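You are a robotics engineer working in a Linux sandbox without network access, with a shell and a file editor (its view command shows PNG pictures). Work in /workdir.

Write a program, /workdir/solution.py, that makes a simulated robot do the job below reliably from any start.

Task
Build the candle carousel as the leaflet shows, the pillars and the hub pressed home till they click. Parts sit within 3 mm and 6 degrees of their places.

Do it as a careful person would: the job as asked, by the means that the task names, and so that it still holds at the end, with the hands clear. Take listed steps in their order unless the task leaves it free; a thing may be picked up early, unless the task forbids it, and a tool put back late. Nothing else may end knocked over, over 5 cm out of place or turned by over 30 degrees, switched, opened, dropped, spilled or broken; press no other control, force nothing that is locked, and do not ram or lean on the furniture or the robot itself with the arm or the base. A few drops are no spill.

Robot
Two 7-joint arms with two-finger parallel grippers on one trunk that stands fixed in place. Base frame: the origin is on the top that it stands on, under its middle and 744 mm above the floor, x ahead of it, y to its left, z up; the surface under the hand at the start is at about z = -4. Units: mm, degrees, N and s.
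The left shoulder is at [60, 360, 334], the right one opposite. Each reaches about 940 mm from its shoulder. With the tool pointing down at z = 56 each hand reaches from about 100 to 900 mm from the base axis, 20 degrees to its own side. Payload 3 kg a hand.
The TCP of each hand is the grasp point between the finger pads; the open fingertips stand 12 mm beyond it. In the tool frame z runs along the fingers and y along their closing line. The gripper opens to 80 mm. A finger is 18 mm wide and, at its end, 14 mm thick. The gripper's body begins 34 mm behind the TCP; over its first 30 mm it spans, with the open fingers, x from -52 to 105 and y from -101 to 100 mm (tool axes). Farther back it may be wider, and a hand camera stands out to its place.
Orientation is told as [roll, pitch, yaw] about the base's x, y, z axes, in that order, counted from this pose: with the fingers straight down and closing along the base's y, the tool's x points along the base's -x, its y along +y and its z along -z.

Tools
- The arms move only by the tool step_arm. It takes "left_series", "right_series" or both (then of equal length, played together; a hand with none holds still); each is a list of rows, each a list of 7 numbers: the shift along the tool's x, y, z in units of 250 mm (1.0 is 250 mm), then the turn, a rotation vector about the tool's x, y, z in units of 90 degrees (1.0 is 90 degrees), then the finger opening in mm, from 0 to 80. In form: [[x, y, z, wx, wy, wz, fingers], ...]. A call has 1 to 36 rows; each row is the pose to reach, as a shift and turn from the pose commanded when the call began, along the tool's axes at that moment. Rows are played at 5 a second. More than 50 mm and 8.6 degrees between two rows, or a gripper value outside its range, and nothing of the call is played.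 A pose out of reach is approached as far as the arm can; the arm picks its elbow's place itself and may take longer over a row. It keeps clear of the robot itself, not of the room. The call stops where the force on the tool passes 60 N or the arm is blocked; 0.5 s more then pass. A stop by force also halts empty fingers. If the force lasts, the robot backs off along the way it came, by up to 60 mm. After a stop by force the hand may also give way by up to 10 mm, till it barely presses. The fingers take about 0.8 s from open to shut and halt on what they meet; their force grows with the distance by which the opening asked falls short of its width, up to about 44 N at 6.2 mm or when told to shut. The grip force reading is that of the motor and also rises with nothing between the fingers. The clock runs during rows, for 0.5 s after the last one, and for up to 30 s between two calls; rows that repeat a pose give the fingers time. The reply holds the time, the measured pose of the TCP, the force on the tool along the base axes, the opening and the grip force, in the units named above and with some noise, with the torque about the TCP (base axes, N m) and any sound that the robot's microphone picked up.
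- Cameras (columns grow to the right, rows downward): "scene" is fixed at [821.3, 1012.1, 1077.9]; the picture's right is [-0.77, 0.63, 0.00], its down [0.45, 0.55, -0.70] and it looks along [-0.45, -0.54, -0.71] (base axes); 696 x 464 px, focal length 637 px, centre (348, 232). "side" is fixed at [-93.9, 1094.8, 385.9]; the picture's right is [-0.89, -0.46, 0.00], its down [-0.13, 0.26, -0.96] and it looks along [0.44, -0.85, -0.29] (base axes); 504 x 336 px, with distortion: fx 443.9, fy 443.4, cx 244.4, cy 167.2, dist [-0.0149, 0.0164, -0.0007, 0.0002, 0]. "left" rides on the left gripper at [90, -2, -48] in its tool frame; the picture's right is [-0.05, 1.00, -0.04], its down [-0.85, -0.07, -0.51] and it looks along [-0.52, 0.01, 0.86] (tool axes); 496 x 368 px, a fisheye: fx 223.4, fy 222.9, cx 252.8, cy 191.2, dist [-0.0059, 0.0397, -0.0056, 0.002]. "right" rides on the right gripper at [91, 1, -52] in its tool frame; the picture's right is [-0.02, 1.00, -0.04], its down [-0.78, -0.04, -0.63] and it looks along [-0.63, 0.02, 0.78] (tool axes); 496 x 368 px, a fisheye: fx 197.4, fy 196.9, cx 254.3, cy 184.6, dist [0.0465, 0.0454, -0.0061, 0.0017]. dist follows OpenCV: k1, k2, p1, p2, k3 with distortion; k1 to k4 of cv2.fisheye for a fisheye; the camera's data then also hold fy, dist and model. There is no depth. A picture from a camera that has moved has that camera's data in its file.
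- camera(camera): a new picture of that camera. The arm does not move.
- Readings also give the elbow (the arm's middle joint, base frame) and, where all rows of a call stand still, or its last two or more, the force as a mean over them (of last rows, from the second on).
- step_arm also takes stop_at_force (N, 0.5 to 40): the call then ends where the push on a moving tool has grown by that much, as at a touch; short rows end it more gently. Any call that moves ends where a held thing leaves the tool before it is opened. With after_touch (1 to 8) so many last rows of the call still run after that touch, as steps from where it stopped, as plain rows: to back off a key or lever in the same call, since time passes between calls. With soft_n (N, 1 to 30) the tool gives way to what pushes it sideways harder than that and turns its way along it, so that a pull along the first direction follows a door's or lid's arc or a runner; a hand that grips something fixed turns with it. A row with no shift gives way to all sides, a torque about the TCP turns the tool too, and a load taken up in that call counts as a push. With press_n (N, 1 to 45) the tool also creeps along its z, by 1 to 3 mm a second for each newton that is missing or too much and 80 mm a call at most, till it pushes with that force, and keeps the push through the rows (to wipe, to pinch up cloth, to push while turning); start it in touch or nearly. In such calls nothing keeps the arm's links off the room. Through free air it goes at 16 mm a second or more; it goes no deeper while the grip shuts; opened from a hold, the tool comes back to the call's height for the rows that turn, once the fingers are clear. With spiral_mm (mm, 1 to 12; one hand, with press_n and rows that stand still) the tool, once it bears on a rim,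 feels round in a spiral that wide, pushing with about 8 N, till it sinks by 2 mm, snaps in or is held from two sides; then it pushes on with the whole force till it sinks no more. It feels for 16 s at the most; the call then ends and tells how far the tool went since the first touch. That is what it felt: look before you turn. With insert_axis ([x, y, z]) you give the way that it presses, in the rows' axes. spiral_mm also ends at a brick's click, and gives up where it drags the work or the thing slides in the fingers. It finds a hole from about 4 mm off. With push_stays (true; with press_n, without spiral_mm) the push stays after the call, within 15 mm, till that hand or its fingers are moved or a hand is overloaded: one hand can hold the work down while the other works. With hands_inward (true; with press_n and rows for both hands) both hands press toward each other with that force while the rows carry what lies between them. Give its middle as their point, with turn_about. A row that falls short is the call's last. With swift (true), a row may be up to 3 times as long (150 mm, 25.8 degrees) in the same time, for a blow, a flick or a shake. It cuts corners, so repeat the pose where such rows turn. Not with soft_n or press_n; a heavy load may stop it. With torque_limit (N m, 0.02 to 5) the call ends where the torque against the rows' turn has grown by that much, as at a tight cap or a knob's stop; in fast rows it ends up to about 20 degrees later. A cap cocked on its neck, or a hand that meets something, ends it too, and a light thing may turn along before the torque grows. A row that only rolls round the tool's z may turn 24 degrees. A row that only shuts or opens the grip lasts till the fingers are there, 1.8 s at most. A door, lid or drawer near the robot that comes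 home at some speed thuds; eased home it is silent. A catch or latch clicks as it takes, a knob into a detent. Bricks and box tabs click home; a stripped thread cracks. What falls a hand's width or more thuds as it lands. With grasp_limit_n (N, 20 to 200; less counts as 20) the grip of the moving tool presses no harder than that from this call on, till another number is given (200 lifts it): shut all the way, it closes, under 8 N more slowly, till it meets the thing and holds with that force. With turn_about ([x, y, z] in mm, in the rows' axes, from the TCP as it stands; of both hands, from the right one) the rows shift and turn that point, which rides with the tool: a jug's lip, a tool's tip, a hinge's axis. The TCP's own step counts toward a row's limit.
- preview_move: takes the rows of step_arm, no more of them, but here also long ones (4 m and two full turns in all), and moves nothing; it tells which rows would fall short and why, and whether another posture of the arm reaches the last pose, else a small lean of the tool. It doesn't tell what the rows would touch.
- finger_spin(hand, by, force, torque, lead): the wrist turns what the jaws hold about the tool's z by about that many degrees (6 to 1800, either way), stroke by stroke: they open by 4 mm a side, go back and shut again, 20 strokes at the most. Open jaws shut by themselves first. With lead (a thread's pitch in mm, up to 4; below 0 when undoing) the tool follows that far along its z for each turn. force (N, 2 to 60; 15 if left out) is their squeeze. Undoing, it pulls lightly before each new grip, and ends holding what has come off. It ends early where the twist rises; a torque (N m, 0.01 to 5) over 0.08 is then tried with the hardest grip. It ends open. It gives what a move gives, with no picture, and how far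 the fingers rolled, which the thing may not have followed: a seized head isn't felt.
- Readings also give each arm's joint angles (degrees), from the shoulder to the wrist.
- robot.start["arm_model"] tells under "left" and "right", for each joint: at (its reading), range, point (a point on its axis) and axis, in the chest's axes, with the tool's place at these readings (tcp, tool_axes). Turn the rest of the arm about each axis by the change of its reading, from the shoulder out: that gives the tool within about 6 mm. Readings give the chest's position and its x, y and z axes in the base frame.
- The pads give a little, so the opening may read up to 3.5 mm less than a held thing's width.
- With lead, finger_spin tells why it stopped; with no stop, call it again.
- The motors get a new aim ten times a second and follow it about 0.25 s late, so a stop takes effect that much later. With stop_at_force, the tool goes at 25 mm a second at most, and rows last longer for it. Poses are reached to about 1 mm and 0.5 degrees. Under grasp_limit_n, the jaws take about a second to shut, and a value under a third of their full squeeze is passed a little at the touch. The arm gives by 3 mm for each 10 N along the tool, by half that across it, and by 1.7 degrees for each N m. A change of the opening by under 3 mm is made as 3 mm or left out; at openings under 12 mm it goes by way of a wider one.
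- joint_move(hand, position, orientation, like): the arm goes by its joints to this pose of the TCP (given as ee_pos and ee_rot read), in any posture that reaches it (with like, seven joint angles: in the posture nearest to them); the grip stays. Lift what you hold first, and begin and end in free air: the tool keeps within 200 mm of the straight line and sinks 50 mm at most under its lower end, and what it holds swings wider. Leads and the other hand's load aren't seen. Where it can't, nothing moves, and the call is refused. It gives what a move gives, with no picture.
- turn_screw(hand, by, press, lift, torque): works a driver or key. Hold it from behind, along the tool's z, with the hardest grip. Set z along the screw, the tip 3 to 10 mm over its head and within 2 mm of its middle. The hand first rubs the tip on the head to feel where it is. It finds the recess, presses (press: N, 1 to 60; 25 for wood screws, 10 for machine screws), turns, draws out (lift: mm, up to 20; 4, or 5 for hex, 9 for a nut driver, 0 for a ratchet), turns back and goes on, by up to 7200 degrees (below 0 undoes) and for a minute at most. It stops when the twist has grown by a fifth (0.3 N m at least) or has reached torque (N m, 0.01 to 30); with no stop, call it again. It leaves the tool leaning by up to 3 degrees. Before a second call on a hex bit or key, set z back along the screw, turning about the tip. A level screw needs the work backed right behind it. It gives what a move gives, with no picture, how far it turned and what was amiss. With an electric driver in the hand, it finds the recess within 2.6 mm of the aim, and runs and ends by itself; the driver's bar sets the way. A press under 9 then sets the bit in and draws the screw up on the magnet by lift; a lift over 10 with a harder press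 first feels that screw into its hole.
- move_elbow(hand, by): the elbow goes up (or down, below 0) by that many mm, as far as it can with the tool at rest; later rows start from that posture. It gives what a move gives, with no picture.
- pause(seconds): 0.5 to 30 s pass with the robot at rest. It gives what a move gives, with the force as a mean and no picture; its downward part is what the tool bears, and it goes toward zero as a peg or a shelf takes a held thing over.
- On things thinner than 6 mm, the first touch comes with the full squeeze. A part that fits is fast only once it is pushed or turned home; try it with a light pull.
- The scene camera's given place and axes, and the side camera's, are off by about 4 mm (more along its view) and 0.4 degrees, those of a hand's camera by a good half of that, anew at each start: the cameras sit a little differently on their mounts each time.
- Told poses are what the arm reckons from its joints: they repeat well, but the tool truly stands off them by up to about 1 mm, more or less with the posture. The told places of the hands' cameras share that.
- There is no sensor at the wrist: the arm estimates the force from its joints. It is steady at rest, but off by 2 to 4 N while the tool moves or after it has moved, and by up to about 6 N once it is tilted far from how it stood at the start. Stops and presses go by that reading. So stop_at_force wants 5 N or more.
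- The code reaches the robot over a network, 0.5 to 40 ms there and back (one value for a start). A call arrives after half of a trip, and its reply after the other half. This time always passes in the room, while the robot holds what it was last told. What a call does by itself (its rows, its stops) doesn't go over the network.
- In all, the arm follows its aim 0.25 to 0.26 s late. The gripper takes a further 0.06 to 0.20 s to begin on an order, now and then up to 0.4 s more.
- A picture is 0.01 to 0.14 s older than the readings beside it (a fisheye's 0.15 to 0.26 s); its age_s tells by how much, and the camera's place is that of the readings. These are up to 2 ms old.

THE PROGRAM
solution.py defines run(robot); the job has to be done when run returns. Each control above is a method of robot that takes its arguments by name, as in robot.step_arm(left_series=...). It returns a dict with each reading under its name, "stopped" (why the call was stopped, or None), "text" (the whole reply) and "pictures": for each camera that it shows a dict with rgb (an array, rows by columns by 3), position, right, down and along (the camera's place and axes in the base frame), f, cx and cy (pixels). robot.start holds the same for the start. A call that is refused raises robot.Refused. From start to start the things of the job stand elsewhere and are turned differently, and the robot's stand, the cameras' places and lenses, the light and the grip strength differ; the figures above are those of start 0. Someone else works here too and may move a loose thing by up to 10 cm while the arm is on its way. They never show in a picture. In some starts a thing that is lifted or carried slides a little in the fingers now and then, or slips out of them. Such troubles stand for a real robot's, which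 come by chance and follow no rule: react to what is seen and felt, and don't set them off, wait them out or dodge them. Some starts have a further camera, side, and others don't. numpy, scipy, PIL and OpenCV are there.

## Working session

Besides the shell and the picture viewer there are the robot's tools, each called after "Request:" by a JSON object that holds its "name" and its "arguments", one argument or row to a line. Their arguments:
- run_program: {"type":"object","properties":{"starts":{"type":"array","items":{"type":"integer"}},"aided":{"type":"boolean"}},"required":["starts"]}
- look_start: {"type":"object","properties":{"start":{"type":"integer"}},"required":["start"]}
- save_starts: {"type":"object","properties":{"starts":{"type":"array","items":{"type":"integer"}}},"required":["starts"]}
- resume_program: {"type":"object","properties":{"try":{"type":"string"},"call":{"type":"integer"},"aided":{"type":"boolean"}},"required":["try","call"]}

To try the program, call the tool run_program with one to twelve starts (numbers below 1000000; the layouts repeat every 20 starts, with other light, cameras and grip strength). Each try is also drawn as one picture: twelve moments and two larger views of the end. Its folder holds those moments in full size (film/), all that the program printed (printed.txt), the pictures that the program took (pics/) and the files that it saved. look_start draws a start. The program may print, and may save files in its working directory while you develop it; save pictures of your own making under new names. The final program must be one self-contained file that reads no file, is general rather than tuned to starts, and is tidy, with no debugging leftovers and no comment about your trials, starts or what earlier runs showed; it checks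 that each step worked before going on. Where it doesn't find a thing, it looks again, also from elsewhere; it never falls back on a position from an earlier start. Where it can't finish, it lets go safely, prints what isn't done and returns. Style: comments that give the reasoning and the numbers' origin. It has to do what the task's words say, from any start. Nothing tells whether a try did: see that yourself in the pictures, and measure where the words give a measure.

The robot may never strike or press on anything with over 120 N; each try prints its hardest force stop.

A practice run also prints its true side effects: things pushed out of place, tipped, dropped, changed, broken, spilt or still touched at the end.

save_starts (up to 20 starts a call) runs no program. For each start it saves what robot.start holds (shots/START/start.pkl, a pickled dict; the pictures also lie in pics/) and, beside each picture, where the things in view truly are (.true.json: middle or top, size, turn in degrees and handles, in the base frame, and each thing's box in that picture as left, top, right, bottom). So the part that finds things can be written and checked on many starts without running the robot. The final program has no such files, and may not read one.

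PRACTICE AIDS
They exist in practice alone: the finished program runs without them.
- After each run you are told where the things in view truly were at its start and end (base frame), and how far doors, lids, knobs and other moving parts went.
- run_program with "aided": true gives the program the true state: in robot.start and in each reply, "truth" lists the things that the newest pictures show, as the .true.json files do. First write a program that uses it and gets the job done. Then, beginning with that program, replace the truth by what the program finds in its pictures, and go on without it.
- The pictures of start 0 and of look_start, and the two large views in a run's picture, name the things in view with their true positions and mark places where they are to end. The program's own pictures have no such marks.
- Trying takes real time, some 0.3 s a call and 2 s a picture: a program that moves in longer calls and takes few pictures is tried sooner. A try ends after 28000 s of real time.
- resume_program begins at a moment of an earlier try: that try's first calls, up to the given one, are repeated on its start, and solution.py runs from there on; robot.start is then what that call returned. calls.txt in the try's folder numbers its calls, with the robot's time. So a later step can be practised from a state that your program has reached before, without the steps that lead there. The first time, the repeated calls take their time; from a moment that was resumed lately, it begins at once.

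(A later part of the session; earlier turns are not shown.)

Request:
{"name": "run_program", "arguments": {
  "starts": [564900,675921,786942,897963,908984,110005,221026,332047,443068,554089,665110,776131]
}}

```text
start 564900: the program ran to its end; ended at 1176 s after 920 calls; force stops 0; side effects: none; picture: runs/074_start564900/film.png
truly, at the start (base frame, mm): carousel base middle [362.0, 183.0, 17.0], turned -105.0 degrees; spindle middle [481.0, 424.0, 100.0], turned -81.0 degrees; carousel disc middle [292.0, 418.0, 16.0], turned -76.0 degrees; fir tree middle [227.0, 486.0, 29.0], turned -48.0 degrees; toadstool middle [205.0, 582.0, 23.0], turned 109.0 degrees; wooden bell middle [306.0, 544.0, 24.0], turned 148.0 degrees; three-armed crown middle [416.0, -66.0, 19.0], turned 76.0 degrees; vane middle [229.0, -225.0, 23.0], turned -95.0 degrees; vane middle [275.0, -229.0, 23.0], turned -95.0 degrees; vane middle [321.0, -234.0, 23.0], turned -95.0 degrees; vane middle [367.0, -238.0, 23.0], turned -95.0 degrees; vane middle [413.0, -242.0, 23.0], turned -95.0 degrees; vane middle [459.0, -247.0, 23.0], turned -95.0 degrees; small red candle middle [352.0, 531.0, 34.0], turned -41.0 degrees; small red candle middle [351.0, 491.0, 34.0], turned -1.0 degrees; small red candle middle [362.0, 449.0, 34.0], turned 20.0 degrees
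truly, at the end (base frame, mm): carousel base middle [363.0, 183.0, 17.0], turned -105.0 degrees; spindle middle [363.0, 184.0, 116.0], turned -113.0 degrees; carousel disc middle [363.0, 183.0, 60.0], turned 136.0 degrees; fir tree middle [386.0, 206.0, 78.0], turned -44.0 degrees; toadstool middle [332.0, 191.0, 72.0], turned -103.0 degrees; wooden bell middle [373.0, 152.0, 73.0], turned -76.0 degrees; three-armed crown middle [351.0, 172.0, 181.0], turned -135.0 degrees; vane middle [322.0, 226.0, 237.0], turned 135.0 degrees; vane middle [422.0, 199.0, 236.0], turned 15.0 degrees; vane middle [406.0, 141.0, 237.0], turned -45.0 degrees; vane middle [380.0, 242.0, 237.0], turned 75.0 degrees; vane middle [306.0, 169.0, 238.0], turned -165.0 degrees; vane middle [348.0, 126.0, 237.0], turned -105.0 degrees; small red candle middle [415.0, 236.0, 50.0], turned -150.0 degrees; small red candle middle [291.0, 203.0, 50.0], turned -61.0 degrees; small red candle middle [382.0, 112.0, 50.0], turned -6.0 degrees
The carousel is built.

start 675921: the program ran to its end; ended at 1153 s after 958 calls; force stops 0; side effects: none; picture: runs/074_start675921/film.png
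truly, at the start (base frame, mm): carousel base middle [349.0, 32.0, 19.0], turned -66.0 degrees; spindle middle [457.0, 291.0, 104.0], turned -97.0 degrees; carousel disc middle [264.0, 338.0, 18.0], turned 39.0 degrees; fir tree middle [227.0, 449.0, 31.0], turned 107.0 degrees; toadstool middle [273.0, 480.0, 24.0], turned 172.0 degrees; wooden bell middle [250.0, 515.0, 25.0], turned -97.0 degrees; three-armed crown middle [387.0, -227.0, 23.0], turned -99.0 degrees; vane middle [189.0, -323.0, 25.0], turned -99.0 degrees; vane middle [236.0, -330.0, 25.0], turned -99.0 degrees; vane middle [283.0, -337.0, 25.0], turned -99.0 degrees; vane middle [330.0, -344.0, 25.0], turned -99.0 degrees; vane middle [377.0, -351.0, 25.0], turned -99.0 degrees; vane middle [424.0, -358.0, 25.0], turned -99.0 degrees; small red candle middle [380.0, 440.0, 36.0], turned -97.0 degrees; small red candle middle [349.0, 406.0, 36.0], turned -52.0 degrees; small red candle middle [357.0, 326.0, 36.0], turned 5.0 degrees
truly, at the end (base frame, mm): carousel base middle [349.0, 32.0, 19.0], turned -66.0 degrees; spindle middle [349.0, 32.0, 120.0], turned -129.0 degrees; carousel disc middle [349.0, 32.0, 62.0], turned 173.0 degrees; fir tree middle [353.0, 66.0, 81.0], turned 155.0 degrees; toadstool middle [318.0, 19.0, 75.0], turned 51.0 degrees; wooden bell middle [376.0, 12.0, 76.0], turned 89.0 degrees; three-armed crown middle [347.0, 14.0, 188.0], turned -96.0 degrees; vane middle [313.0, -17.0, 245.0], turned -126.0 degrees; vane middle [385.0, 82.0, 244.0], turned 54.0 degrees; vane middle [410.0, 26.0, 245.0], turned -6.0 degrees; vane middle [324.0, 89.0, 244.0], turned 114.0 degrees; vane middle [374.0, -23.0, 245.0], turned -66.0 degrees; vane middle [288.0, 39.0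, 244.0], turned 174.0 degrees; small red candle middle [357.0, 107.0, 52.0], turned -13.0 degrees; small red candle middle [280.0, 1.0, 52.0], turned 177.0 degrees; small red candle middle [412.0, -14.0, 53.0], turned -1.0 degrees
The carousel is built.

start 786942: the program ran to its end; ended at 1239 s after 1030 calls; force stops 0; side effects: none; picture: runs/074_start786942/film.png
truly, at the start (base frame, mm): carousel base middle [368.0, 30.0, 20.0], turned -81.0 degrees; spindle middle [478.0, 236.0, 106.0], turned -87.0 degrees; carousel disc middle [292.0, 244.0, 19.0], turned -8.0 degrees; fir tree middle [250.0, 397.0, 33.0], turned -27.0 degrees; toadstool middle [241.0, 318.0, 26.0], turned 119.0 degrees; wooden bell middle [299.0, 367.0, 27.0], turned 170.0 degrees; three-armed crown middle [471.0, -229.0, 25.0], turned -90.0 degrees; vane middle [290.0, -355.0, 27.0], turned -90.0 degrees; vane middle [338.0, -354.0, 27.0], turned -90.0 degrees; vane middle [386.0, -354.0, 27.0], turned -90.0 degrees; vane middle [433.0, -354.0, 27.0], turned -90.0 degrees; vane middle [481.0, -354.0, 27.0], turned -90.0 degrees; vane middle [529.0, -353.0, 27.0], turned -90.0 degrees; small red candle middle [383.0, 371.0, 38.0], turned -171.0 degrees; small red candle middle [361.0, 337.0, 38.0], turned 164.0 degrees; small red candle middle [388.0, 280.0, 38.0], turned 102.0 degrees
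truly, at the end (base frame, mm): carousel base middle [367.0, 30.0, 20.0], turned -80.0 degrees; spindle middle [366.0, 31.0, 122.0], turned -119.0 degrees; carousel disc middle [367.0, 31.0, 64.0], turned 36.0 degrees; fir tree middle [386.0, 4.0, 83.0], turned -45.0 degrees; toadstool middle [380.0, 61.0, 76.0], turned -180.0 degrees; wooden bell middle [333.0, 27.0, 77.0], turned 14.0 degrees; three-armed crown middle [360.0, 14.0, 190.0], turned -110.0 degrees; vane middle [423.0, 10.0, 247.0], turned -21.0 degrees; vane middle [376.0, -29.0, 247.0], turned -81.0 degrees; vane middle [308.0, 53.0, 246.0], turned 159.0 degrees; vane middle [356.0, 92.0, 247.0], turned 99.0 degrees; vane middle [318.0, -8.0, 247.0], turned -141.0 degrees; vane middle [413.0, 71.0, 247.0], turned 39.0 degrees; small red candle middle [292.0, 17.0, 54.0], turned -101.0 degrees; small red candle middle [393.0, 101.0, 54.0], turned -69.0 degrees; small red candle middle [416.0, -28.0, 54.0], turned 100.0 degrees
The tray is not where it was.
Setback with the vane: something was moved
The carousel is built.

start 897963: the program ran to its end; ended at 1142 s after 969 calls; force stops 0; side effects: none; picture: runs/074_start897963/film.png
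truly, at the start (base frame, mm): carousel base middle [327.0, 5.0, 16.0], turned -105.0 degrees; spindle middle [485.0, 197.0, 99.0], turned -85.0 degrees; carousel disc middle [288.0, 190.0, 15.0], turned 21.0 degrees; fir tree middle [264.0, 276.0, 28.0], turned 85.0 degrees; toadstool middle [217.0, 385.0, 21.0], turned 19.0 degrees; wooden bell middle [308.0, 334.0, 22.0], turned -125.0 degrees; three-armed crown middle [436.0, -254.0, 20.0], turned -15.0 degrees; vane middle [260.0, -456.0, 22.0], turned -81.0 degrees; vane middle [307.0, -449.0, 22.0], turned -81.0 degrees; vane middle [353.0, -442.0, 22.0], turned -81.0 degrees; vane middle [399.0, -435.0, 22.0], turned -81.0 degrees; vane middle [445.0, -428.0, 22.0], turned -81.0 degrees; vane middle [491.0, -421.0, 22.0], turned -81.0 degrees; small red candle middle [381.0, 325.0, 33.0], turned -85.0 degrees; small red candle middle [385.0, 280.0, 33.0], turned 59.0 degrees; small red candle middle [389.0, 236.0, 33.0], turned 96.0 degrees
truly, at the end (base frame, mm): carousel base middle [327.0, 5.0, 16.0], turned -105.0 degrees; spindle middle [327.0, 5.0, 115.0], turned -113.0 degrees; carousel disc middle [327.0, 5.0, 59.0], turned 132.0 degrees; fir tree middle [351.0, 27.0, 77.0], turned 116.0 degrees; toadstool middle [296.0, 15.0, 71.0], turned -143.0 degrees; wooden bell middle [334.0, -28.0, 72.0], turned 165.0 degrees; three-armed crown middle [314.0, -7.0, 182.0], turned -135.0 degrees; vane middle [311.0, -52.0, 238.0], turned -106.0 degrees; vane middle [370.0, -37.0, 238.0], turned -46.0 degrees; vane middle [344.0, 64.0, 237.0], turned 74.0 degrees; vane middle [285.0, 49.0, 238.0], turned 134.0 degrees; vane middle [269.0, -9.0, 238.0], turned -166.0 degrees; vane middle [386.0, 21.0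, 237.0], turned 14.0 degrees; small red candle middle [347.0, -67.0, 49.0], turned -6.0 degrees; small red candle middle [255.0, 24.0, 49.0], turned -2.0 degrees; small red candle middle [379.0, 58.0, 49.0], turned -169.0 degrees
The carousel is built.

start 908984: the program ran to its end; ended at 1123 s after 975 calls; force stops 0; side effects: none; picture: runs/074_start908984/film.png
truly, at the start (base frame, mm): carousel base middle [349.0, -104.0, 18.0], turned -54.0 degrees; spindle middle [510.0, 120.0, 102.0], turned -94.0 degrees; carousel disc middle [329.0, 153.0, 18.0], turned -173.0 degrees; fir tree middle [362.0, 276.0, 31.0], turned 59.0 degrees; toadstool middle [314.0, 224.0, 24.0], turned -159.0 degrees; wooden bell middle [303.0, 300.0, 25.0], turned 143.0 degrees; three-armed crown middle [437.0, -325.0, 19.0], turned 143.0 degrees; vane middle [219.0, -476.0, 25.0], turned -105.0 degrees; vane middle [264.0, -488.0, 25.0], turned -105.0 degrees; vane middle [309.0, -500.0, 25.0], turned -105.0 degrees; vane middle [354.0, -512.0, 25.0], turned -105.0 degrees; vane middle [399.0, -524.0, 25.0], turned -105.0 degrees; vane middle [444.0, -537.0, 25.0], turned -105.0 degrees; small red candle middle [428.0, 260.0, 36.0], turned -94.0 degrees; small red candle middle [425.0, 215.0, 36.0], turned 123.0 degrees; small red candle middle [437.0, 147.0, 36.0], turned 17.0 degrees
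truly, at the end (base frame, mm): carousel base middle [349.0, -105.0, 18.0], turned -53.0 degrees; spindle middle [350.0, -104.0, 118.0], turned -135.0 degrees; carousel disc middle [350.0, -105.0, 61.0], turned 75.0 degrees; fir tree middle [381.0, -113.0, 80.0], turned 128.0 degrees; toadstool middle [341.0, -73.0, 73.0], turned 164.0 degrees; wooden bell middle [326.0, -128.0, 75.0], turned -18.0 degrees; three-armed crown middle [333.0, -97.0, 184.0], turned 157.0 degrees; vane middle [387.0, -151.0, 240.0], turned -52.0 degrees; vane middle [290.0, -112.0, 240.0], turned -172.0 degrees; vane middle [327.0, -159.0, 241.0], turned -112.0 degrees; vane middle [313.0, -56.0, 240.0], turned 128.0 degrees; vane middle [373.0, -48.0, 240.0], turned 68.0 degrees; vane middle [410.0, -95.0, 240.0], turned 8.0 degrees; small red candle middle [418.0, -134.0, 52.0], turned 40.0 degrees; small red candle middle [289.0, -150.0, 52.0], turned 63.0 degrees; small red candle middle [341.0, -30.0, 52.0], turned -151.0 degrees
Setback with the spindle: a close look calls for another plan
The carousel is built.

start 110005: the program ran to its end; ended at 1161 s after 935 calls; force stops 0; side effects: none; picture: runs/074_start110005/film.png
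truly, at the start (base frame, mm): carousel base middle [355.0, -36.0, 16.0], turned -109.0 degrees; spindle middle [470.0, 148.0, 101.0], turned -96.0 degrees; carousel disc middle [282.0, 203.0, 15.0], turned 4.0 degrees; fir tree middle [327.0, 305.0, 28.0], turned 1.0 degrees; toadstool middle [250.0, 288.0, 22.0], turned -153.0 degrees; wooden bell middle [244.0, 371.0, 23.0], turned -140.0 degrees; three-armed crown middle [403.0, -296.0, 20.0], turned -96.0 degrees; vane middle [199.0, -390.0, 23.0], turned -103.0 degrees; vane middle [245.0, -401.0, 23.0], turned -103.0 degrees; vane middle [291.0, -411.0, 23.0], turned -103.0 degrees; vane middle [337.0, -422.0, 23.0], turned -103.0 degrees; vane middle [383.0, -433.0, 23.0], turned -103.0 degrees; vane middle [429.0, -443.0, 23.0], turned -103.0 degrees; small red candle middle [395.0, 294.0, 34.0], turned 71.0 degrees; small red candle middle [390.0, 249.0, 34.0], turned 83.0 degrees; small red candle middle [374.0, 177.0, 34.0], turned 5.0 degrees
truly, at the end (base frame, mm): carousel base middle [355.0, -36.0, 16.0], turned -109.0 degrees; spindle middle [355.0, -35.0, 117.0], turned -118.0 degrees; carousel disc middle [355.0, -36.0, 60.0], turned -108.0 degrees; fir tree middle [324.0, -25.0, 78.0], turned -90.0 degrees; toadstool middle [361.0, -68.0, 72.0], turned -141.0 degrees; wooden bell middle [380.0, -13.0, 73.0], turned -21.0 degrees; three-armed crown middle [342.0, -47.0, 184.0], turned -139.0 degrees; vane middle [391.0, -83.0, 241.0], turned -53.0 degrees; vane middle [317.0, 14.0, 240.0], turned 127.0 degrees; vane middle [415.0, -27.0, 241.0], turned 7.0 degrees; vane middle [378.0, 21.0, 240.0], turned 67.0 degrees; vane middle [331.0, -91.0, 241.0], turned -113.0 degrees; vane middle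 [293.0, -43.0, 240.0], turned -173.0 degrees; small red candle middle [370.0, -110.0, 50.0], turned 42.0 degrees; small red candle middle [412.0, 13.0, 50.0], turned -106.0 degrees; small red candle middle [283.0, -11.0, 50.0], turned -30.0 degrees
The carousel is built.

start 221026: the program ran to its end; ended at 1167 s after 970 calls; force stops 0; side effects: none; picture: runs/074_start221026/film.png
truly, at the start (base frame, mm): carousel base middle [302.0, 40.0, 18.0], turned -74.0 degrees; spindle middle [467.0, 223.0, 104.0], turned -90.0 degrees; carousel disc middle [261.0, 242.0, 17.0], turned 22.0 degrees; fir tree middle [307.0, 369.0, 31.0], turned -127.0 degrees; toadstool middle [247.0, 323.0, 24.0], turned -1.0 degrees; wooden bell middle [223.0, 421.0, 25.0], turned 6.0 degrees; three-armed crown middle [354.0, -256.0, 22.0], turned -67.0 degrees; vane middle [248.0, -459.0, 24.0], turned -69.0 degrees; vane middle [293.0, -441.0, 24.0], turned -69.0 degrees; vane middle [338.0, -424.0, 25.0], turned -69.0 degrees; vane middle [382.0, -406.0, 24.0], turned -69.0 degrees; vane middle [427.0, -389.0, 25.0], turned -69.0 degrees; vane middle [472.0, -371.0, 24.0], turned -69.0 degrees; small red candle middle [346.0, 367.0, 36.0], turned -148.0 degrees; small red candle middle [372.0, 314.0, 36.0], turned -140.0 degrees; small red candle middle [372.0, 268.0, 36.0], turned 19.0 degrees
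truly, at the end (base frame, mm): carousel base middle [306.0, 39.0, 18.0], turned -75.0 degrees; spindle middle [306.0, 40.0, 121.0], turned -125.0 degrees; carousel disc middle [306.0, 39.0, 62.0], turned 48.0 degrees; fir tree middle [331.0, 16.0, 81.0], turned 153.0 degrees; toadstool middle [313.0, 72.0, 75.0], turned 46.0 degrees; wooden bell middle [274.0, 29.0, 76.0], turned -56.0 degrees; three-armed crown middle [294.0, 52.0, 189.0], turned 135.0 degrees; vane middle [263.0, -4.0, 247.0], turned -135.0 degrees; vane middle [323.0, -20.0, 247.0], turned -75.0 degrees; vane middle [247.0, 56.0, 247.0], turned 165.0 degrees; vane middle [367.0, 24.0, 246.0], turned -15.0 degrees; vane middle [351.0, 84.0, 246.0], turned 45.0 degrees; vane middle [291.0, 100.0, 247.0], turned 105.0 degrees; small red candle middle [232.0, 19.0, 52.0], turned 96.0 degrees; small red candle middle [326.0, 114.0, 52.0], turned 6.0 degrees; small red candle middle [360.0, -15.0, 52.0], turned 71.0 degrees
The bell is not where it was.
Setback with the bell or toadstool or tree: something was moved
The carousel is built.

start 332047: the program ran to its end; ended at 1105 s after 964 calls; force stops 0; side effects: none; picture: runs/074_start332047/film.png
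truly, at the start (base frame, mm): carousel base middle [397.0, -70.0, 21.0], turned -80.0 degrees; spindle middle [419.0, 125.0, 105.0], turned -101.0 degrees; carousel disc middle [225.0, 180.0, 20.0], turned -114.0 degrees; fir tree middle [287.0, 284.0, 33.0], turned 80.0 degrees; toadstool middle [203.0, 252.0, 26.0], turned -99.0 degrees; wooden bell middle [236.0, 333.0, 27.0], turned 6.0 degrees; three-armed crown middle [398.0, -365.0, 25.0], turned 114.0 degrees; vane middle [224.0, -525.0, 27.0], turned -97.0 degrees; vane middle [271.0, -531.0, 27.0], turned -97.0 degrees; vane middle [318.0, -537.0, 27.0], turned -97.0 degrees; vane middle [364.0, -542.0, 27.0], turned -97.0 degrees; vane middle [411.0, -548.0, 27.0], turned -97.0 degrees; vane middle [458.0, -554.0, 27.0], turned -97.0 degrees; small red candle middle [353.0, 275.0, 38.0], turned 106.0 degrees; small red candle middle [345.0, 230.0, 38.0], turned -170.0 degrees; small red candle middle [336.0, 186.0, 38.0], turned 95.0 degrees
truly, at the end (base frame, mm): carousel base middle [397.0, -70.0, 21.0], turned -81.0 degrees; spindle middle [397.0, -69.0, 121.0], turned -126.0 degrees; carousel disc middle [396.0, -70.0, 64.0], turned 162.0 degrees; fir tree middle [407.0, -38.0, 83.0], turned -148.0 degrees; toadstool middle [364.0, -77.0, 76.0], turned 158.0 degrees; wooden bell middle [419.0, -94.0, 77.0], turned -44.0 degrees; three-armed crown middle [391.0, -86.0, 188.0], turned -111.0 degrees; vane middle [349.0, -106.0, 245.0], turned -142.0 degrees; vane middle [341.0, -46.0, 245.0], turned 158.0 degrees; vane middle [406.0, -129.0, 245.0], turned -82.0 degrees; vane middle [446.0, -31.0, 244.0], turned 38.0 degrees; vane middle [454.0, -91.0, 245.0], turned -22.0 degrees; vane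 middle [389.0, -8.0, 245.0], turned 98.0 degrees; small red candle middle [322.0, -82.0, 54.0], turned 67.0 degrees; small red candle middle [424.0, 1.0, 54.0], turned 7.0 degrees; small red candle middle [445.0, -128.0, 54.0], turned -100.0 degrees
The carousel is built.

start 443068: the program ran to its end; ended at 1297 s after 1056 calls; force stops 0; side effects: none; picture: runs/074_start443068/film.png
truly, at the start (base frame, mm): carousel base middle [394.0, -54.0, 16.0], turned -122.0 degrees; spindle middle [473.0, 208.0, 105.0], turned -91.0 degrees; carousel disc middle [278.0, 226.0, 15.0], turned -3.0 degrees; fir tree middle [278.0, 390.0, 29.0], turned -32.0 degrees; toadstool middle [248.0, 428.0, 22.0], turned -21.0 degrees; wooden bell middle [220.0, 338.0, 23.0], turned -2.0 degrees; three-armed crown middle [423.0, -290.0, 20.0], turned 86.0 degrees; vane middle [227.0, -424.0, 23.0], turned -92.0 degrees; vane middle [276.0, -426.0, 23.0], turned -92.0 degrees; vane middle [326.0, -428.0, 23.0], turned -92.0 degrees; vane middle [375.0, -430.0, 23.0], turned -92.0 degrees; vane middle [424.0, -433.0, 23.0], turned -92.0 degrees; vane middle [474.0, -435.0, 23.0], turned -92.0 degrees; small red candle middle [361.0, 364.0, 35.0], turned 73.0 degrees; small red candle middle [362.0, 306.0, 35.0], turned -15.0 degrees; small red candle middle [383.0, 260.0, 35.0], turned 161.0 degrees
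truly, at the end (base frame, mm): carousel base middle [394.0, -53.0, 16.0], turned -126.0 degrees; spindle middle [394.0, -53.0, 122.0], turned -126.0 degrees; carousel disc middle [394.0, -53.0, 62.0], turned -125.0 degrees; fir tree middle [365.0, -33.0, 82.0], turned 172.0 degrees; toadstool middle [391.0, -87.0, 75.0], turned 108.0 degrees; wooden bell middle [426.0, -37.0, 76.0], turned 119.0 degrees; three-armed crown middle [409.0, -64.0, 192.0], turned -36.0 degrees; vane middle [420.0, -111.0, 252.0], turned -66.0 degrees; vane middle [357.0, -104.0, 252.0], turned -126.0 degrees; vane middle [331.0, -45.0, 252.0], turned 174.0 degrees; vane middle [369.0, 7.0, 251.0], turned 114.0 degrees; vane middle [458.0, -59.0, 251.0], turned -7.0 degrees; vane middle [433.0, -1.0, 251.0], turned 54.0 degrees; small red candle middle [330.0, -7.0, 52.0], turned -93.0 degrees; small red candle middle [467.0, -22.0, 52.0], turned 9.0 degrees; small red candle middle [386.0, -133.0, 52.0], turned 39.0 degrees
Setback with the pillar: the pillar left the fingers
Setback: the vane left the fingers
Setback with the vane: it has not stayed in its place
The carousel is built.

start 554089: the program ran to its end; ended at 1113 s after 963 calls; force stops 0; side effects: none; picture: runs/074_start554089/film.png
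truly, at the start (base frame, mm): carousel base middle [339.0, -43.0, 13.0], turned -60.0 degrees; spindle middle [474.0, 172.0, 95.0], turned -91.0 degrees; carousel disc middle [284.0, 208.0, 12.0], turned -82.0 degrees; fir tree middle [271.0, 367.0, 25.0], turned -176.0 degrees; toadstool middle [321.0, 306.0, 18.0], turned -83.0 degrees; wooden bell middle [256.0, 294.0, 19.0], turned -165.0 degrees; three-armed crown middle [420.0, -312.0, 18.0], turned -16.0 degrees; vane middle [262.0, -435.0, 19.0], turned -97.0 degrees; vane middle [308.0, -440.0, 19.0], turned -97.0 degrees; vane middle [354.0, -446.0, 19.0], turned -97.0 degrees; vane middle [400.0, -451.0, 19.0], turned -97.0 degrees; vane middle [446.0, -457.0, 19.0], turned -97.0 degrees; vane middle [492.0, -463.0, 19.0], turned -97.0 degrees; small red candle middle [386.0, 309.0, 30.0], turned 173.0 degrees; small red candle middle [385.0, 265.0, 30.0], turned 119.0 degrees; small red candle middle [404.0, 217.0, 30.0], turned -32.0 degrees
truly, at the end (base frame, mm): carousel base middle [339.0, -43.0, 13.0], turned -60.0 degrees; spindle middle [339.0, -43.0, 111.0], turned -122.0 degrees; carousel disc middle [339.0, -43.0, 55.0], turned 56.0 degrees; fir tree middle [365.0, -61.0, 74.0], turned 138.0 degrees; toadstool middle [341.0, -11.0, 67.0], turned 105.0 degrees; wooden bell middle [309.0, -57.0, 68.0], turned 54.0 degrees; three-armed crown middle [324.0, -34.0, 177.0], turned 150.0 degrees; vane middle [279.0, -44.0, 233.0], turned -179.0 degrees; vane middle [399.0, -42.0, 232.0], turned 1.0 degrees; vane middle [370.0, -94.0, 232.0], turned -59.0 degrees; vane middle [308.0, 8.0, 232.0], turned 121.0 degrees; vane middle [368.0, 10.0, 232.0], turned 61.0 degrees; vane middle [311.0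, -96.0, 233.0], turned -119.0 degrees; small red candle middle [275.0, -81.0, 46.0], turned -157.0 degrees; small red candle middle [403.0, -80.0, 46.0], turned -140.0 degrees; small red candle middle [339.0, 31.0, 46.0], turned 118.0 degrees
Setback with the crown: the crown left the fingers
The carousel is built.

start 665110: the program ran to its end; ended at 1078 s after 939 calls; force stops 0; side effects: none; picture: runs/074_start665110/film.png
truly, at the start (base frame, mm): carousel base middle [304.0, 3.0, 22.0], turned -102.0 degrees; spindle middle [503.0, 183.0, 105.0], turned -91.0 degrees; carousel disc middle [291.0, 207.0, 21.0], turned -113.0 degrees; fir tree middle [261.0, 390.0, 34.0], turned -72.0 degrees; toadstool middle [252.0, 279.0, 27.0], turned -51.0 degrees; wooden bell middle [309.0, 352.0, 28.0], turned 100.0 degrees; three-armed crown middle [369.0, -237.0, 25.0], turned 66.0 degrees; vane middle [222.0, -424.0, 28.0], turned -82.0 degrees; vane middle [268.0, -418.0, 28.0], turned -82.0 degrees; vane middle [315.0, -411.0, 28.0], turned -82.0 degrees; vane middle [361.0, -405.0, 28.0], turned -82.0 degrees; vane middle [408.0, -399.0, 28.0], turned -82.0 degrees; vane middle [454.0, -393.0, 28.0], turned -82.0 degrees; small red candle middle [412.0, 321.0, 39.0], turned 175.0 degrees; small red candle middle [412.0, 276.0, 39.0], turned -1.0 degrees; small red candle middle [401.0, 207.0, 39.0], turned 121.0 degrees
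truly, at the end (base frame, mm): carousel base middle [305.0, 3.0, 22.0], turned -101.0 degrees; spindle middle [305.0, 4.0, 121.0], turned -126.0 degrees; carousel disc middle [305.0, 3.0, 65.0], turned -96.0 degrees; fir tree middle [272.0, 7.0, 83.0], turned 89.0 degrees; toadstool middle [318.0, -27.0, 77.0], turned -129.0 degrees; wooden bell middle [324.0, 30.0, 78.0], turned 119.0 degrees; three-armed crown middle [322.0, 0.0, 188.0], turned -11.0 degrees; vane middle [293.0, -55.0, 245.0], turned -102.0 degrees; vane middle [318.0, 64.0, 244.0], turned 78.0 degrees; vane middle [350.0, -36.0, 244.0], turned -42.0 degrees; vane middle [260.0, 45.0, 244.0], turned 138.0 degrees; vane middle [248.0, -14.0, 245.0], turned -162.0 degrees; vane middle [363.0, 23.0, 244.0], turned 18.0 degrees; small red candle middle [231.0, 18.0, 55.0], turned 128.0 degrees; small red candle middle [354.0, 59.0, 55.0], turned 119.0 degrees; small red candle middle [329.0, -68.0, 55.0], turned 39.0 degrees
The carousel is built.

start 776131: the program ran to its end; ended at 1087 s after 799 calls; force stops 0; side effects: cc crown was dropped, not set down; picture: runs/074_start776131/film.png
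truly, at the start (base frame, mm): carousel base middle [292.0, 6.0, 19.0], turned -56.0 degrees; spindle middle [450.0, 229.0, 103.0], turned -84.0 degrees; carousel disc middle [238.0, 236.0, 18.0], turned 77.0 degrees; fir tree middle [194.0, 299.0, 31.0], turned 100.0 degrees; toadstool middle [243.0, 348.0, 25.0], turned 46.0 degrees; wooden bell middle [210.0, 407.0, 26.0], turned 171.0 degrees; three-armed crown middle [462.0, -297.0, 22.0], turned 91.0 degrees; vane middle [266.0, -424.0, 25.0], turned -92.0 degrees; vane middle [313.0, -426.0, 25.0], turned -92.0 degrees; vane middle [360.0, -428.0, 25.0], turned -92.0 degrees; vane middle [406.0, -430.0, 25.0], turned -92.0 degrees; vane middle [453.0, -432.0, 25.0], turned -92.0 degrees; vane middle [500.0, -434.0, 25.0], turned -92.0 degrees; small red candle middle [345.0, 350.0, 37.0], turned 69.0 degrees; small red candle middle [350.0, 305.0, 37.0], turned -65.0 degrees; small red candle middle [354.0, 261.0, 37.0], turned -138.0 degrees
truly, at the end (base frame, mm): carousel base middle [292.0, 6.0, 19.0], turned -56.0 degrees; spindle middle [295.0, 6.0, 119.0], turned -124.0 degrees; carousel disc middle [293.0, 6.0, 62.0], turned -40.0 degrees; fir tree middle [272.0, -21.0, 82.0], turned 34.0 degrees; toadstool middle [325.0, 1.0, 73.0], turned 18.0 degrees; wooden bell middle [282.0, 37.0, 77.0], turned -162.0 degrees; three-armed crown middle [293.0, -17.0, 74.0], turned 153.0 degrees; vane middle [266.0, -424.0, 25.0], turned -92.0 degrees; vane middle [313.0, -426.0, 25.0], turned -92.0 degrees; vane middle [360.0, -428.0, 25.0], turned -92.0 degrees; vane middle [407.0, -430.0, 25.0], turned -92.0 degrees; vane middle [453.0, -432.0, 25.0], turned -92.0 degrees; vane middle [500.0, -434.0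, 25.0], turned -92.0 degrees; small red candle middle [229.0, -36.0, 52.0], turned -88.0 degrees; small red candle middle [287.0, 81.0, 52.0], turned 162.0 degrees; small red candle middle [358.0, -28.0, 53.0], turned -113.0 degrees
Setback: the tree left the fingers
Setback with the bell or tree: it has not stayed in its place
Setback with the bell or tree: the fingers shut to 23.3 mm
Setback with the bell or tree: the fingers shut to 23.4 mm
Setback with the crown: the crown left the fingers
Setback with the crown: the crown was not found
Not done: the crown was not found; not mounted: crown, hub, vane, vane, vane, vane, vane, vane
```

View /workdir/runs/074_start776131/film.png

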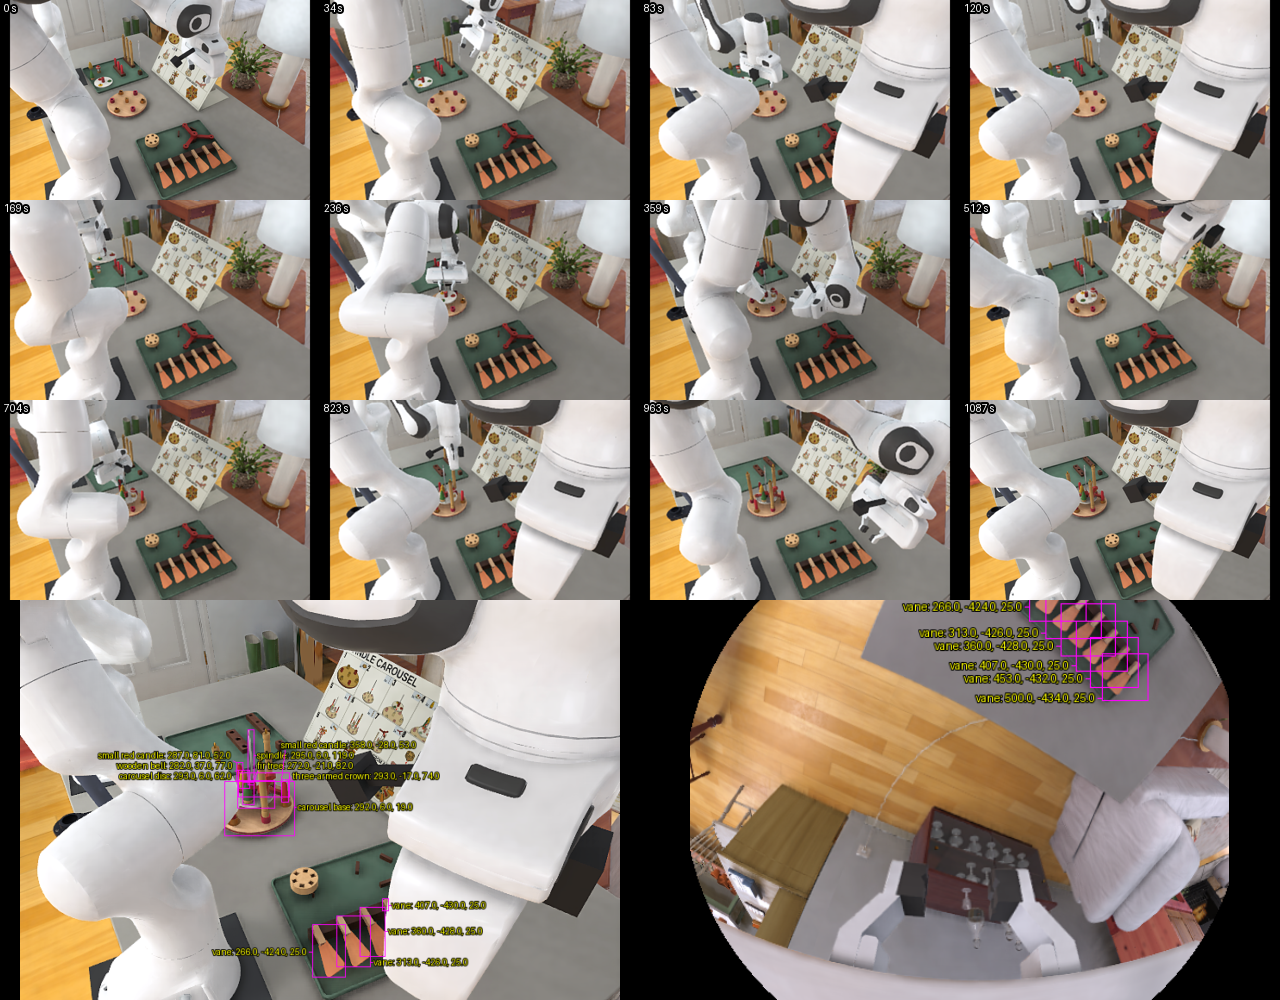

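```bash
cd /workdir && ls runs/074_start776131 runs/074_start776131/pics | tail -60 && cat dev/calls.py && sed -n 640,730p runs/074_start776131/calls.txt | cut -c1-200
```

```text
738_right.json
738_right.png
742_right.json
742_right.png
754_right.json
754_right.png
759_right.json
759_right.png
763_right.json
763_right.png
766_right.json
766_right.png
771_left.json
771_left.png
774_left.json
774_left.png
777_left.json
777_left.png
780_left.json
780_left.png
786_right.json
786_right.png
789_right.json
789_right.png
792_right.json
792_right.png
795_right.json
795_right.png
800_left.json
800_left.png
803_left.json
803_left.png
806_left.json
806_left.png
809_left.json
809_left.png
814_right.json
814_right.png
817_right.json
817_right.png
821_right.json
821_right.png
824_right.json
824_right.png
829_left.json
829_left.png
832_left.json
832_left.png
835_left.json
835_left.png
838_left.json
838_left.png
843_right.json
843_right.png
846_right.json
846_right.png
849_right.json
849_right.png
852_right.json
852_right.png
"calls.py run hand from to : readings by call number"
import pickle,sys,re
r,h,a,b=sys.argv[1:5]
L=pickle.load(open(f'/workdir/runs/{r}/log.pkl','rb'))
m=re.search(r'^RESUME=\((\d+)',open(f'/workdir/runs/{r}/solution.py').read(),re.M); n0=int(m[1]) if m else 0
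for i,(n,k,o) in enumerate(L):
    if int(a)<=i+n0<=int(b):
        if isinstance(o,str): print(i+n0,n,o[:200]); continue
        if h+'_ee_pos' not in o: continue
        ex=[l[:160] for l in o['text'].split('\n') if not l.startswith(('clock','left_','right_','chest','left joints','right joints'))]
        row=(k or {}).get(h+'_series')
        print(i+n0,n[:5],*o[h+'_ee_pos'],'F',*o[h+'_wrist_force'],'w',o[h+'_gripper_width'],'q',*[round(x) for x in o[h+'_joint angles']],[round(x*250,1) for x in row[-1][:3]] if row else '',*ex)
640 842.6 s step_arm
641 844.9 s joint_move
642 845.9 s pause
643 845.9 s camera
644 846.7 s step_arm
645 849.0 s step_arm
646 850.1 s pause
647 850.1 s camera
648 850.9 s step_arm
649 851.6 s step_arm
650 852.3 s step_arm
651 853.1 s step_arm
652 854.4 s step_arm
653 856.1 s step_arm
654 857.1 s pause
655 857.1 s camera
656 860.0 s joint_move
657 861.3 s step_arm
658 862.4 s pause
659 862.4 s camera
660 863.3 s step_arm
661 864.0 s step_arm
662 864.7 s step_arm
663 865.4 s step_arm
664 866.5 s pause
665 866.5 s camera
666 867.4 s step_arm
667 868.1 s step_arm
668 868.9 s step_arm
669 869.6 s step_arm
670 872.1 s step_arm
671 873.2 s step_arm
672 873.9 s step_arm
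673 874.6 s step_arm
674 875.4 s step_arm
675 876.1 s step_arm
676 877.2 s step_arm
677 878.1 s step_arm
678 879.2 s pause
679 879.2 s camera
680 881.0 s step_arm
681 883.4 s joint_move
682 885.8 s joint_move
683 886.9 s step_arm
684 889.8 s joint_move
685 890.8 s pause
686 890.8 s camera
687 891.7 s step_arm
688 893.8 s step_arm
689 894.8 s pause
690 894.8 s camera
691 895.7 s step_arm
692 896.4 s step_arm
693 897.1 s step_arm
694 897.9 s step_arm
695 899.7 s step_arm
696 900.4 s step_arm
697 901.2 s step_arm
698 904.6 s joint_move
699 905.7 s step_arm
700 909.7 s joint_move
701 910.7 s pause
702 910.8 s camera
703 913.2 s joint_move
704 914.1 s step_arm
705 915.1 s pause
706 915.2 s camera
707 922.6 s step_arm
708 924.9 s joint_move
709 926.0 s pause
710 926.0 s camera
711 929.3 s joint_move
712 930.3 s pause
713 930.3 s camera
714 941.6 s joint_move
715 943.9 s joint_move
716 945.8 s joint_move
717 946.8 s pause
718 946.9 s camera
719 949.0 s joint_move
720 950.0 s pause
721 950.0 s camera
722 951.4 s joint_move
723 952.5 s pause
724 952.5 s camera
725 953.8 s joint_move
726 954.8 s pause
727 954.8 s camera
728 957.9 s joint_move
729 960.7 s joint_move
730 962.8 s joint_move
```

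```bash
cd /workdir && rm -f v/a.png && python3 - <<'E'
from PIL import Image
ns=['742_right','754_right','759_right','763_right','766_right','780_left']
ims=[Image.open(f'runs/074_start776131/pics/{n}.png').convert('RGB') for n in ns]
W,H=ims[0].size
o=Image.new('RGB',(W*3,H*2))
for i,m in enumerate(ims): o.paste(m,((i%3)*W,(i//3)*H))
o.save('v/a.png')
E
cat dev/hooks.py; cat dev/snapl.py; cat dev/t116.py
```

```text
# ======================= DEV HOOKS =======================
import pickle, sys, time, traceback, base64, zlib, io, os, builtins
np.set_printoptions(suppress=True, precision=2, linewidth=200)
class Rec:
    def __init__(s, robot, n0=0):
        s.r=robot; s.start=robot.start; s.Refused=robot.Refused; s.log=[('start',None,robot.start)]; s.n=n0; s.clock=0; s.truth=robot.start.get('truth')
    def __getattr__(s, name):
        def f(**k):
            s.n+=1
            try: o=getattr(s.r,name)(**k)
            except s.Refused as e: s.log.append((name,k,str(e))); raise
            if name!='camera': o={a:b for a,b in o.items() if a not in('pictures','truth')}
            else: s.truth=o.get('truth'); o['pictures'][k['camera']]['n']=s.n
            s.clock=o.get('clock',s.clock); s.log.append((name,k,o))
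            extra=[l for l in o['text'].split('\n') if l.startswith('heard')]
            if o.get('stopped') or extra: D('>>',name,o.get('stopped'),extra)
            return o
        return f
REC=None; SNAPS={}; SIGHTS=[]
def D(*a): builtins.print(f'[{REC.n} {REC.clock:.0f}s]',*a)
def print(*a): D('!!',*a)
def P(T): return f'{T[:3,3].round(1)} lean {lean_of(T):.1f} yaw {bearing(T[:3,0]):.1f}'
def wrapm(cls,name):
    def deco(f):
        old=getattr(cls,name); setattr(cls,name,lambda s,*a,**k:f(old,s,*a,**k))
    return deco
TN={'carousel base':'base','spindle':'spindle','carousel disc':'disc','fir tree':'tree','toadstool':'toadstool','wooden bell':'bell','three-armed crown':'crown','vane':'vane','small red candle':'candle'}
def TR(thing):
    c=[t for t in REC.truth or [] if TN.get(t['name'])==thing.kind]
    if not c: return ''
    t=min(c,key=lambda t:norm(vec(*t['centre'])-thing.middle)); return f"| true mid-mine {(vec(*t['centre'])-thing.middle).round(1)} foot {t['foot_top_z'][0]} tilt {t['tilt']} yaw {t['yaw']}"
@wrapm(View,'__init__')
def _(old,s,camera,picture,opening): old(s,camera,picture,opening); s.n=picture.get('n')
@wrapm(Sighting,'__init__')
def _(old,s,members,views,guess,*a,**k):
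    old(s,members,views,guess,*a,**k); s.views=views; Sighting.last=s
def keep(tag,S):
    if os.environ.get('REPLAY'): SIGHTS.append((REC.n,tag,S))
@wrapm(Builder,'sight')
def _(old,s,thing,views,*a,**k):
    T=thing.pose; S=None
    try: S=old(s,thing,views,*a,**k); return S
    finally:
        S=S or Sighting.last; keep(thing.kind,S)
        D('  sight',thing.kind,f'agr {S.agreement:.2f} n {S.count} d',(S.pose-T)[:3,3].round(1),'rot',turn_of(S.pose[:3,:3]@T[:3,:3].T).round(1),('in seat '+P(inverse(thing.seat.pose)@S.pose)) if thing.seat else '',TR(thing))
@wrapm(Builder,'sits_right')
def _(old,s,thing,views,*a,**k):
    ok,S=old(s,thing,views,*a,**k); keep(thing.kind,S)
    D('  check' if ok else '!! check',thing.kind,f'agr {S.agreement:.2f} n {S.count}','in seat '+P(inverse(thing.seat.pose)@S.pose),TR(thing)); return ok,S
@wrapm(Builder,'sight_held')
def _(old,s,view,*a,**k):
    arm=s.arm; th=arm.held; T=th.local; S=None
    try: S=old(s,view,*a,**k); return S
    finally:
        S=S or Sighting.last; keep('held '+th.kind,S); L=inverse(view.tool)@S.pose; M=L@inverse(T)
        D('  held' if len(S.views)<2 else '!! side',th.kind,f'agr {S.agreement:.2f} n {S.count} tcp',M[:3,3].round(1),'rot',turn_of(M[:3,:3]).round(1),'foot',(L-T)[:3,3].round(1),'w',arm.width,TR(th))
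@wrapm(Arm,'feel')
def _(old,s,goal,*a,**k):
    F=s.force; r=old(s,goal,*a,**k); D('  feel','miss',(s.pose-goal)[:3,3].round(1),'dF',(s.force-F).round(1)); return r
for nm in ('pick','place'):
    @wrapm(Builder,nm)
    def _(old,s,stand,*grip,nm=nm):
        a=stand.arm; D(nm.upper(),(a.held or stand.subject).kind,a.name,stand.tool[:3,3].round(),f'yaw {wrap(bearing(stand.tool[:3,1])-90):.0f} tilt {np.degrees(np.arcsin(stand.tool[2,0])):.0f} cost {stand.cost:.1f} q',stand.posture.round(),f'cpu {time.process_time():.0f}')
        r=old(s,stand,*grip)
        if nm=='pick': D('  width',a.width,'exp',round(grip[0].width*s.world.scale,1))
        return r
@wrapm(Builder,'press')
def _(old,s,arm,*a):
    z=arm.pose[2,3]; n=len(REC.log); T=arm.pose
    try: return old(s,arm,*a)
    finally: D('  press',[(round(float(o[arm.name+'_ee_pos'][2]-z),1),round(o[arm.name+'_wrist_force'][2])) for _,_,o in REC.log[n-1:] if arm.name+'_ee_pos' in o],(arm.pose-T)[:3,3].round(1),arm.force)
@wrapm(Lookout,'adopt')
def _(old,s,T,size):
    old(s,T,size); D('  adopt',P(T),'scale',round(s.world.scale,4),[(inverse(a.camera.told)@a.camera.mount)[:3,3].round(1) for a in s.arms],TR(s.world.the('base')))
@wrapm(World,'search')
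def _(old,s,kind,*a,**k):
    t=time.process_time(); r=old(s,kind,*a,**k); D('  search',kind,k,[(P(S.pose),round(float(S.agreement),2)) if s.surveyed else S.pose[:3,3].round().tolist() for S in r],f'{time.process_time()-t:.1f}s'); return r
@wrapm(World,'rack_has_risen')
def _(old,s,thing,*a):
    r=old(s,thing,*a); D('  rack',thing.kind,r); return r
class Pk(pickle.Pickler):
    def persistent_id(s,o):
        if isinstance(o,Rec): return 'REC'
        if isinstance(o,type) and globals().get(o.__name__) is o and o.__module__==Thing.__module__: return o.__name__
class Un(pickle.Unpickler):
    def persistent_load(s,k):
        if k=='Source': Source.__new__.__defaults__=(None,)
        if k=='Grip': return type('G5',(Grip,),{'__new__':lambda c,*a:Grip(*a[:5])})
        return globals()[k]
def snap(b):
    for a in b.arms: a._hands.clear()
    f=io.BytesIO(); Pk(f).dump(b); return zlib.compress(f.getvalue())
class Stop(BaseException): pass
@wrapm(Builder,'slide_tray')
def _(old,s,path,back):
    SNAPS[REC.n]=snap(s); D('SLIDE',P(s.world.the('tray').pose),[(T-s.world.the('tray').pose)[:2,3].round() for T in path]); return old(s,path,back)
@wrapm(Builder,'free_vanes')
def _(old,s,seats):
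    SNAPS[REC.n]=snap(s)
    if seats[0].kind==STOP_AT: raise Stop()
    return old(s,seats)
@wrapm(Builder,'__init__')
def _(old,s,robot):
    global BUILDER
    BUILDER=s
    if not RESUME: return old(s,robot)
    s.__dict__=Un(io.BytesIO(zlib.decompress(base64.b64decode(RESUME[1])))).load().__dict__; Lookout.survey=lambda s:None
    upgrade(s)
def upgrade(s):
    w=s.world
    for o,d in [(s,dict(tray_way_back=None)),(w,dict(failures=[]))]+[(a,dict(refused=False,known_width=a.width,barred=np.zeros((0,4)))) for a in s.arms]+[(t.shape,dict(scale=1)) for t in w.things]+[(t,dict(clutter=np.zeros((0,3)),stages=[t.seat] if t.seat and t.__dict__.get("staged") else [])) for t in w.things]:
        for k,v in d.items(): o.__dict__.setdefault(k,v)
    w.resize(w.scale)
    if s.source:
        for g in [SIDE_GRIP,*sum(FOOT_GRIPS.values(),[])]:
            if repr(g)==repr(s.source.grip): s.source=s.source._replace(grip=g)
    if not w.all('tray'):
        v=min((t for t in w.all('vane') if t.parent is None),key=lambda t:t.pose[0,3]); yaw=bearing(v.pose[:3,0])+90
        w.things.append(Thing('tray',w.shapes['tray'],upright(vec(*v.pose[:2,3],w.table)+polar(125*w.scale,yaw),yaw)))
    w.__dict__.setdefault('right_edge',w.the('tray').skin[:,1].min()-200)
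real_run=run
def run(robot):
    global REC
    REC=Rec(robot,RESUME[0] if RESUME else 0)
    try: real_run(REC); D('RETURNED')
    except Stop: D('STOPPED')
    except Exception: builtins.print(traceback.format_exc()[-1200:])
    if not os.environ.get('REPLAY'):
        pickle.dump(REC.log,open('log.pkl','wb')); pickle.dump(SNAPS,open('snaps.pkl','wb')); builtins.print(' '*3000)
"load(run,n): the Builder of a snapshot, with the current src"
import subprocess,pickle,io,zlib,os
def load(run,n):
    p=f'/tmp/sl_{os.getpid()}.py'; subprocess.run(['python3','/workdir/dev/build.py','out='+p],capture_output=True)
    G={'__name__':'sol'}; exec(compile(open(p).read(),p,'exec'),G)
    class R: n=0; clock=0; truth=None
    G['REC']=R()
    b=G['Un'](io.BytesIO(zlib.decompress(pickle.load(open(f'/workdir/runs/{run}/snaps.pkl','rb'))[n]))).load()
    G['upgrade'](b)
    return G,b
import sys,pickle,time; sys.path.insert(0,'dev')
from snapl import load
G,b=load('068_start608402',335); globals().update({k:v for k,v in G.items() if k not in('print','__name__')})
log=pickle.load(open('runs/068_start608402/log.pkl','rb'))
pics={p['n']:(c,p) for n,k,o in log if n=='camera' for c,p in o['pictures'].items()}
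print([k for k in pics if 380<k<410])
w=b.world; th=w.the('toadstool'); arm=b.arm
V=lambda ns:[View(arm.camera,pics[n][1],34.) for n in ns]
th.attach(None); th.pose=b.seats['toadstool',SPOTS['toadstool'][1]].pose; th.lost=True
b.sight(w.the('disc'),V([382,387,392]))
views=V([k for k in pics if 392<k<=400]); last=vec(*th.middle[:2],w.table+20)
T=pose(vec(381,74,74),w.the('disc').pose[:3,:3])@pose(-th.shape.middle)
s=w.sight_loose('toadstool',views,T); print('true',P(s.pose),s.agreement,s.count,w.is_free(th.shape,s.pose))
print(np.round(th.shape.rests,2)[:40].tolist())
for g in likely_places(th.shape,views,w.tumbles('toadstool'),last,150)[:25]: print(apply(g,th.shape.middle).round(),round(lean_of(g)),w.is_free(th.shape,g))
t=time.time(); print(b.lookout.locate(th,views,last,150,0.72),P(th.pose),time.time()-t)
```

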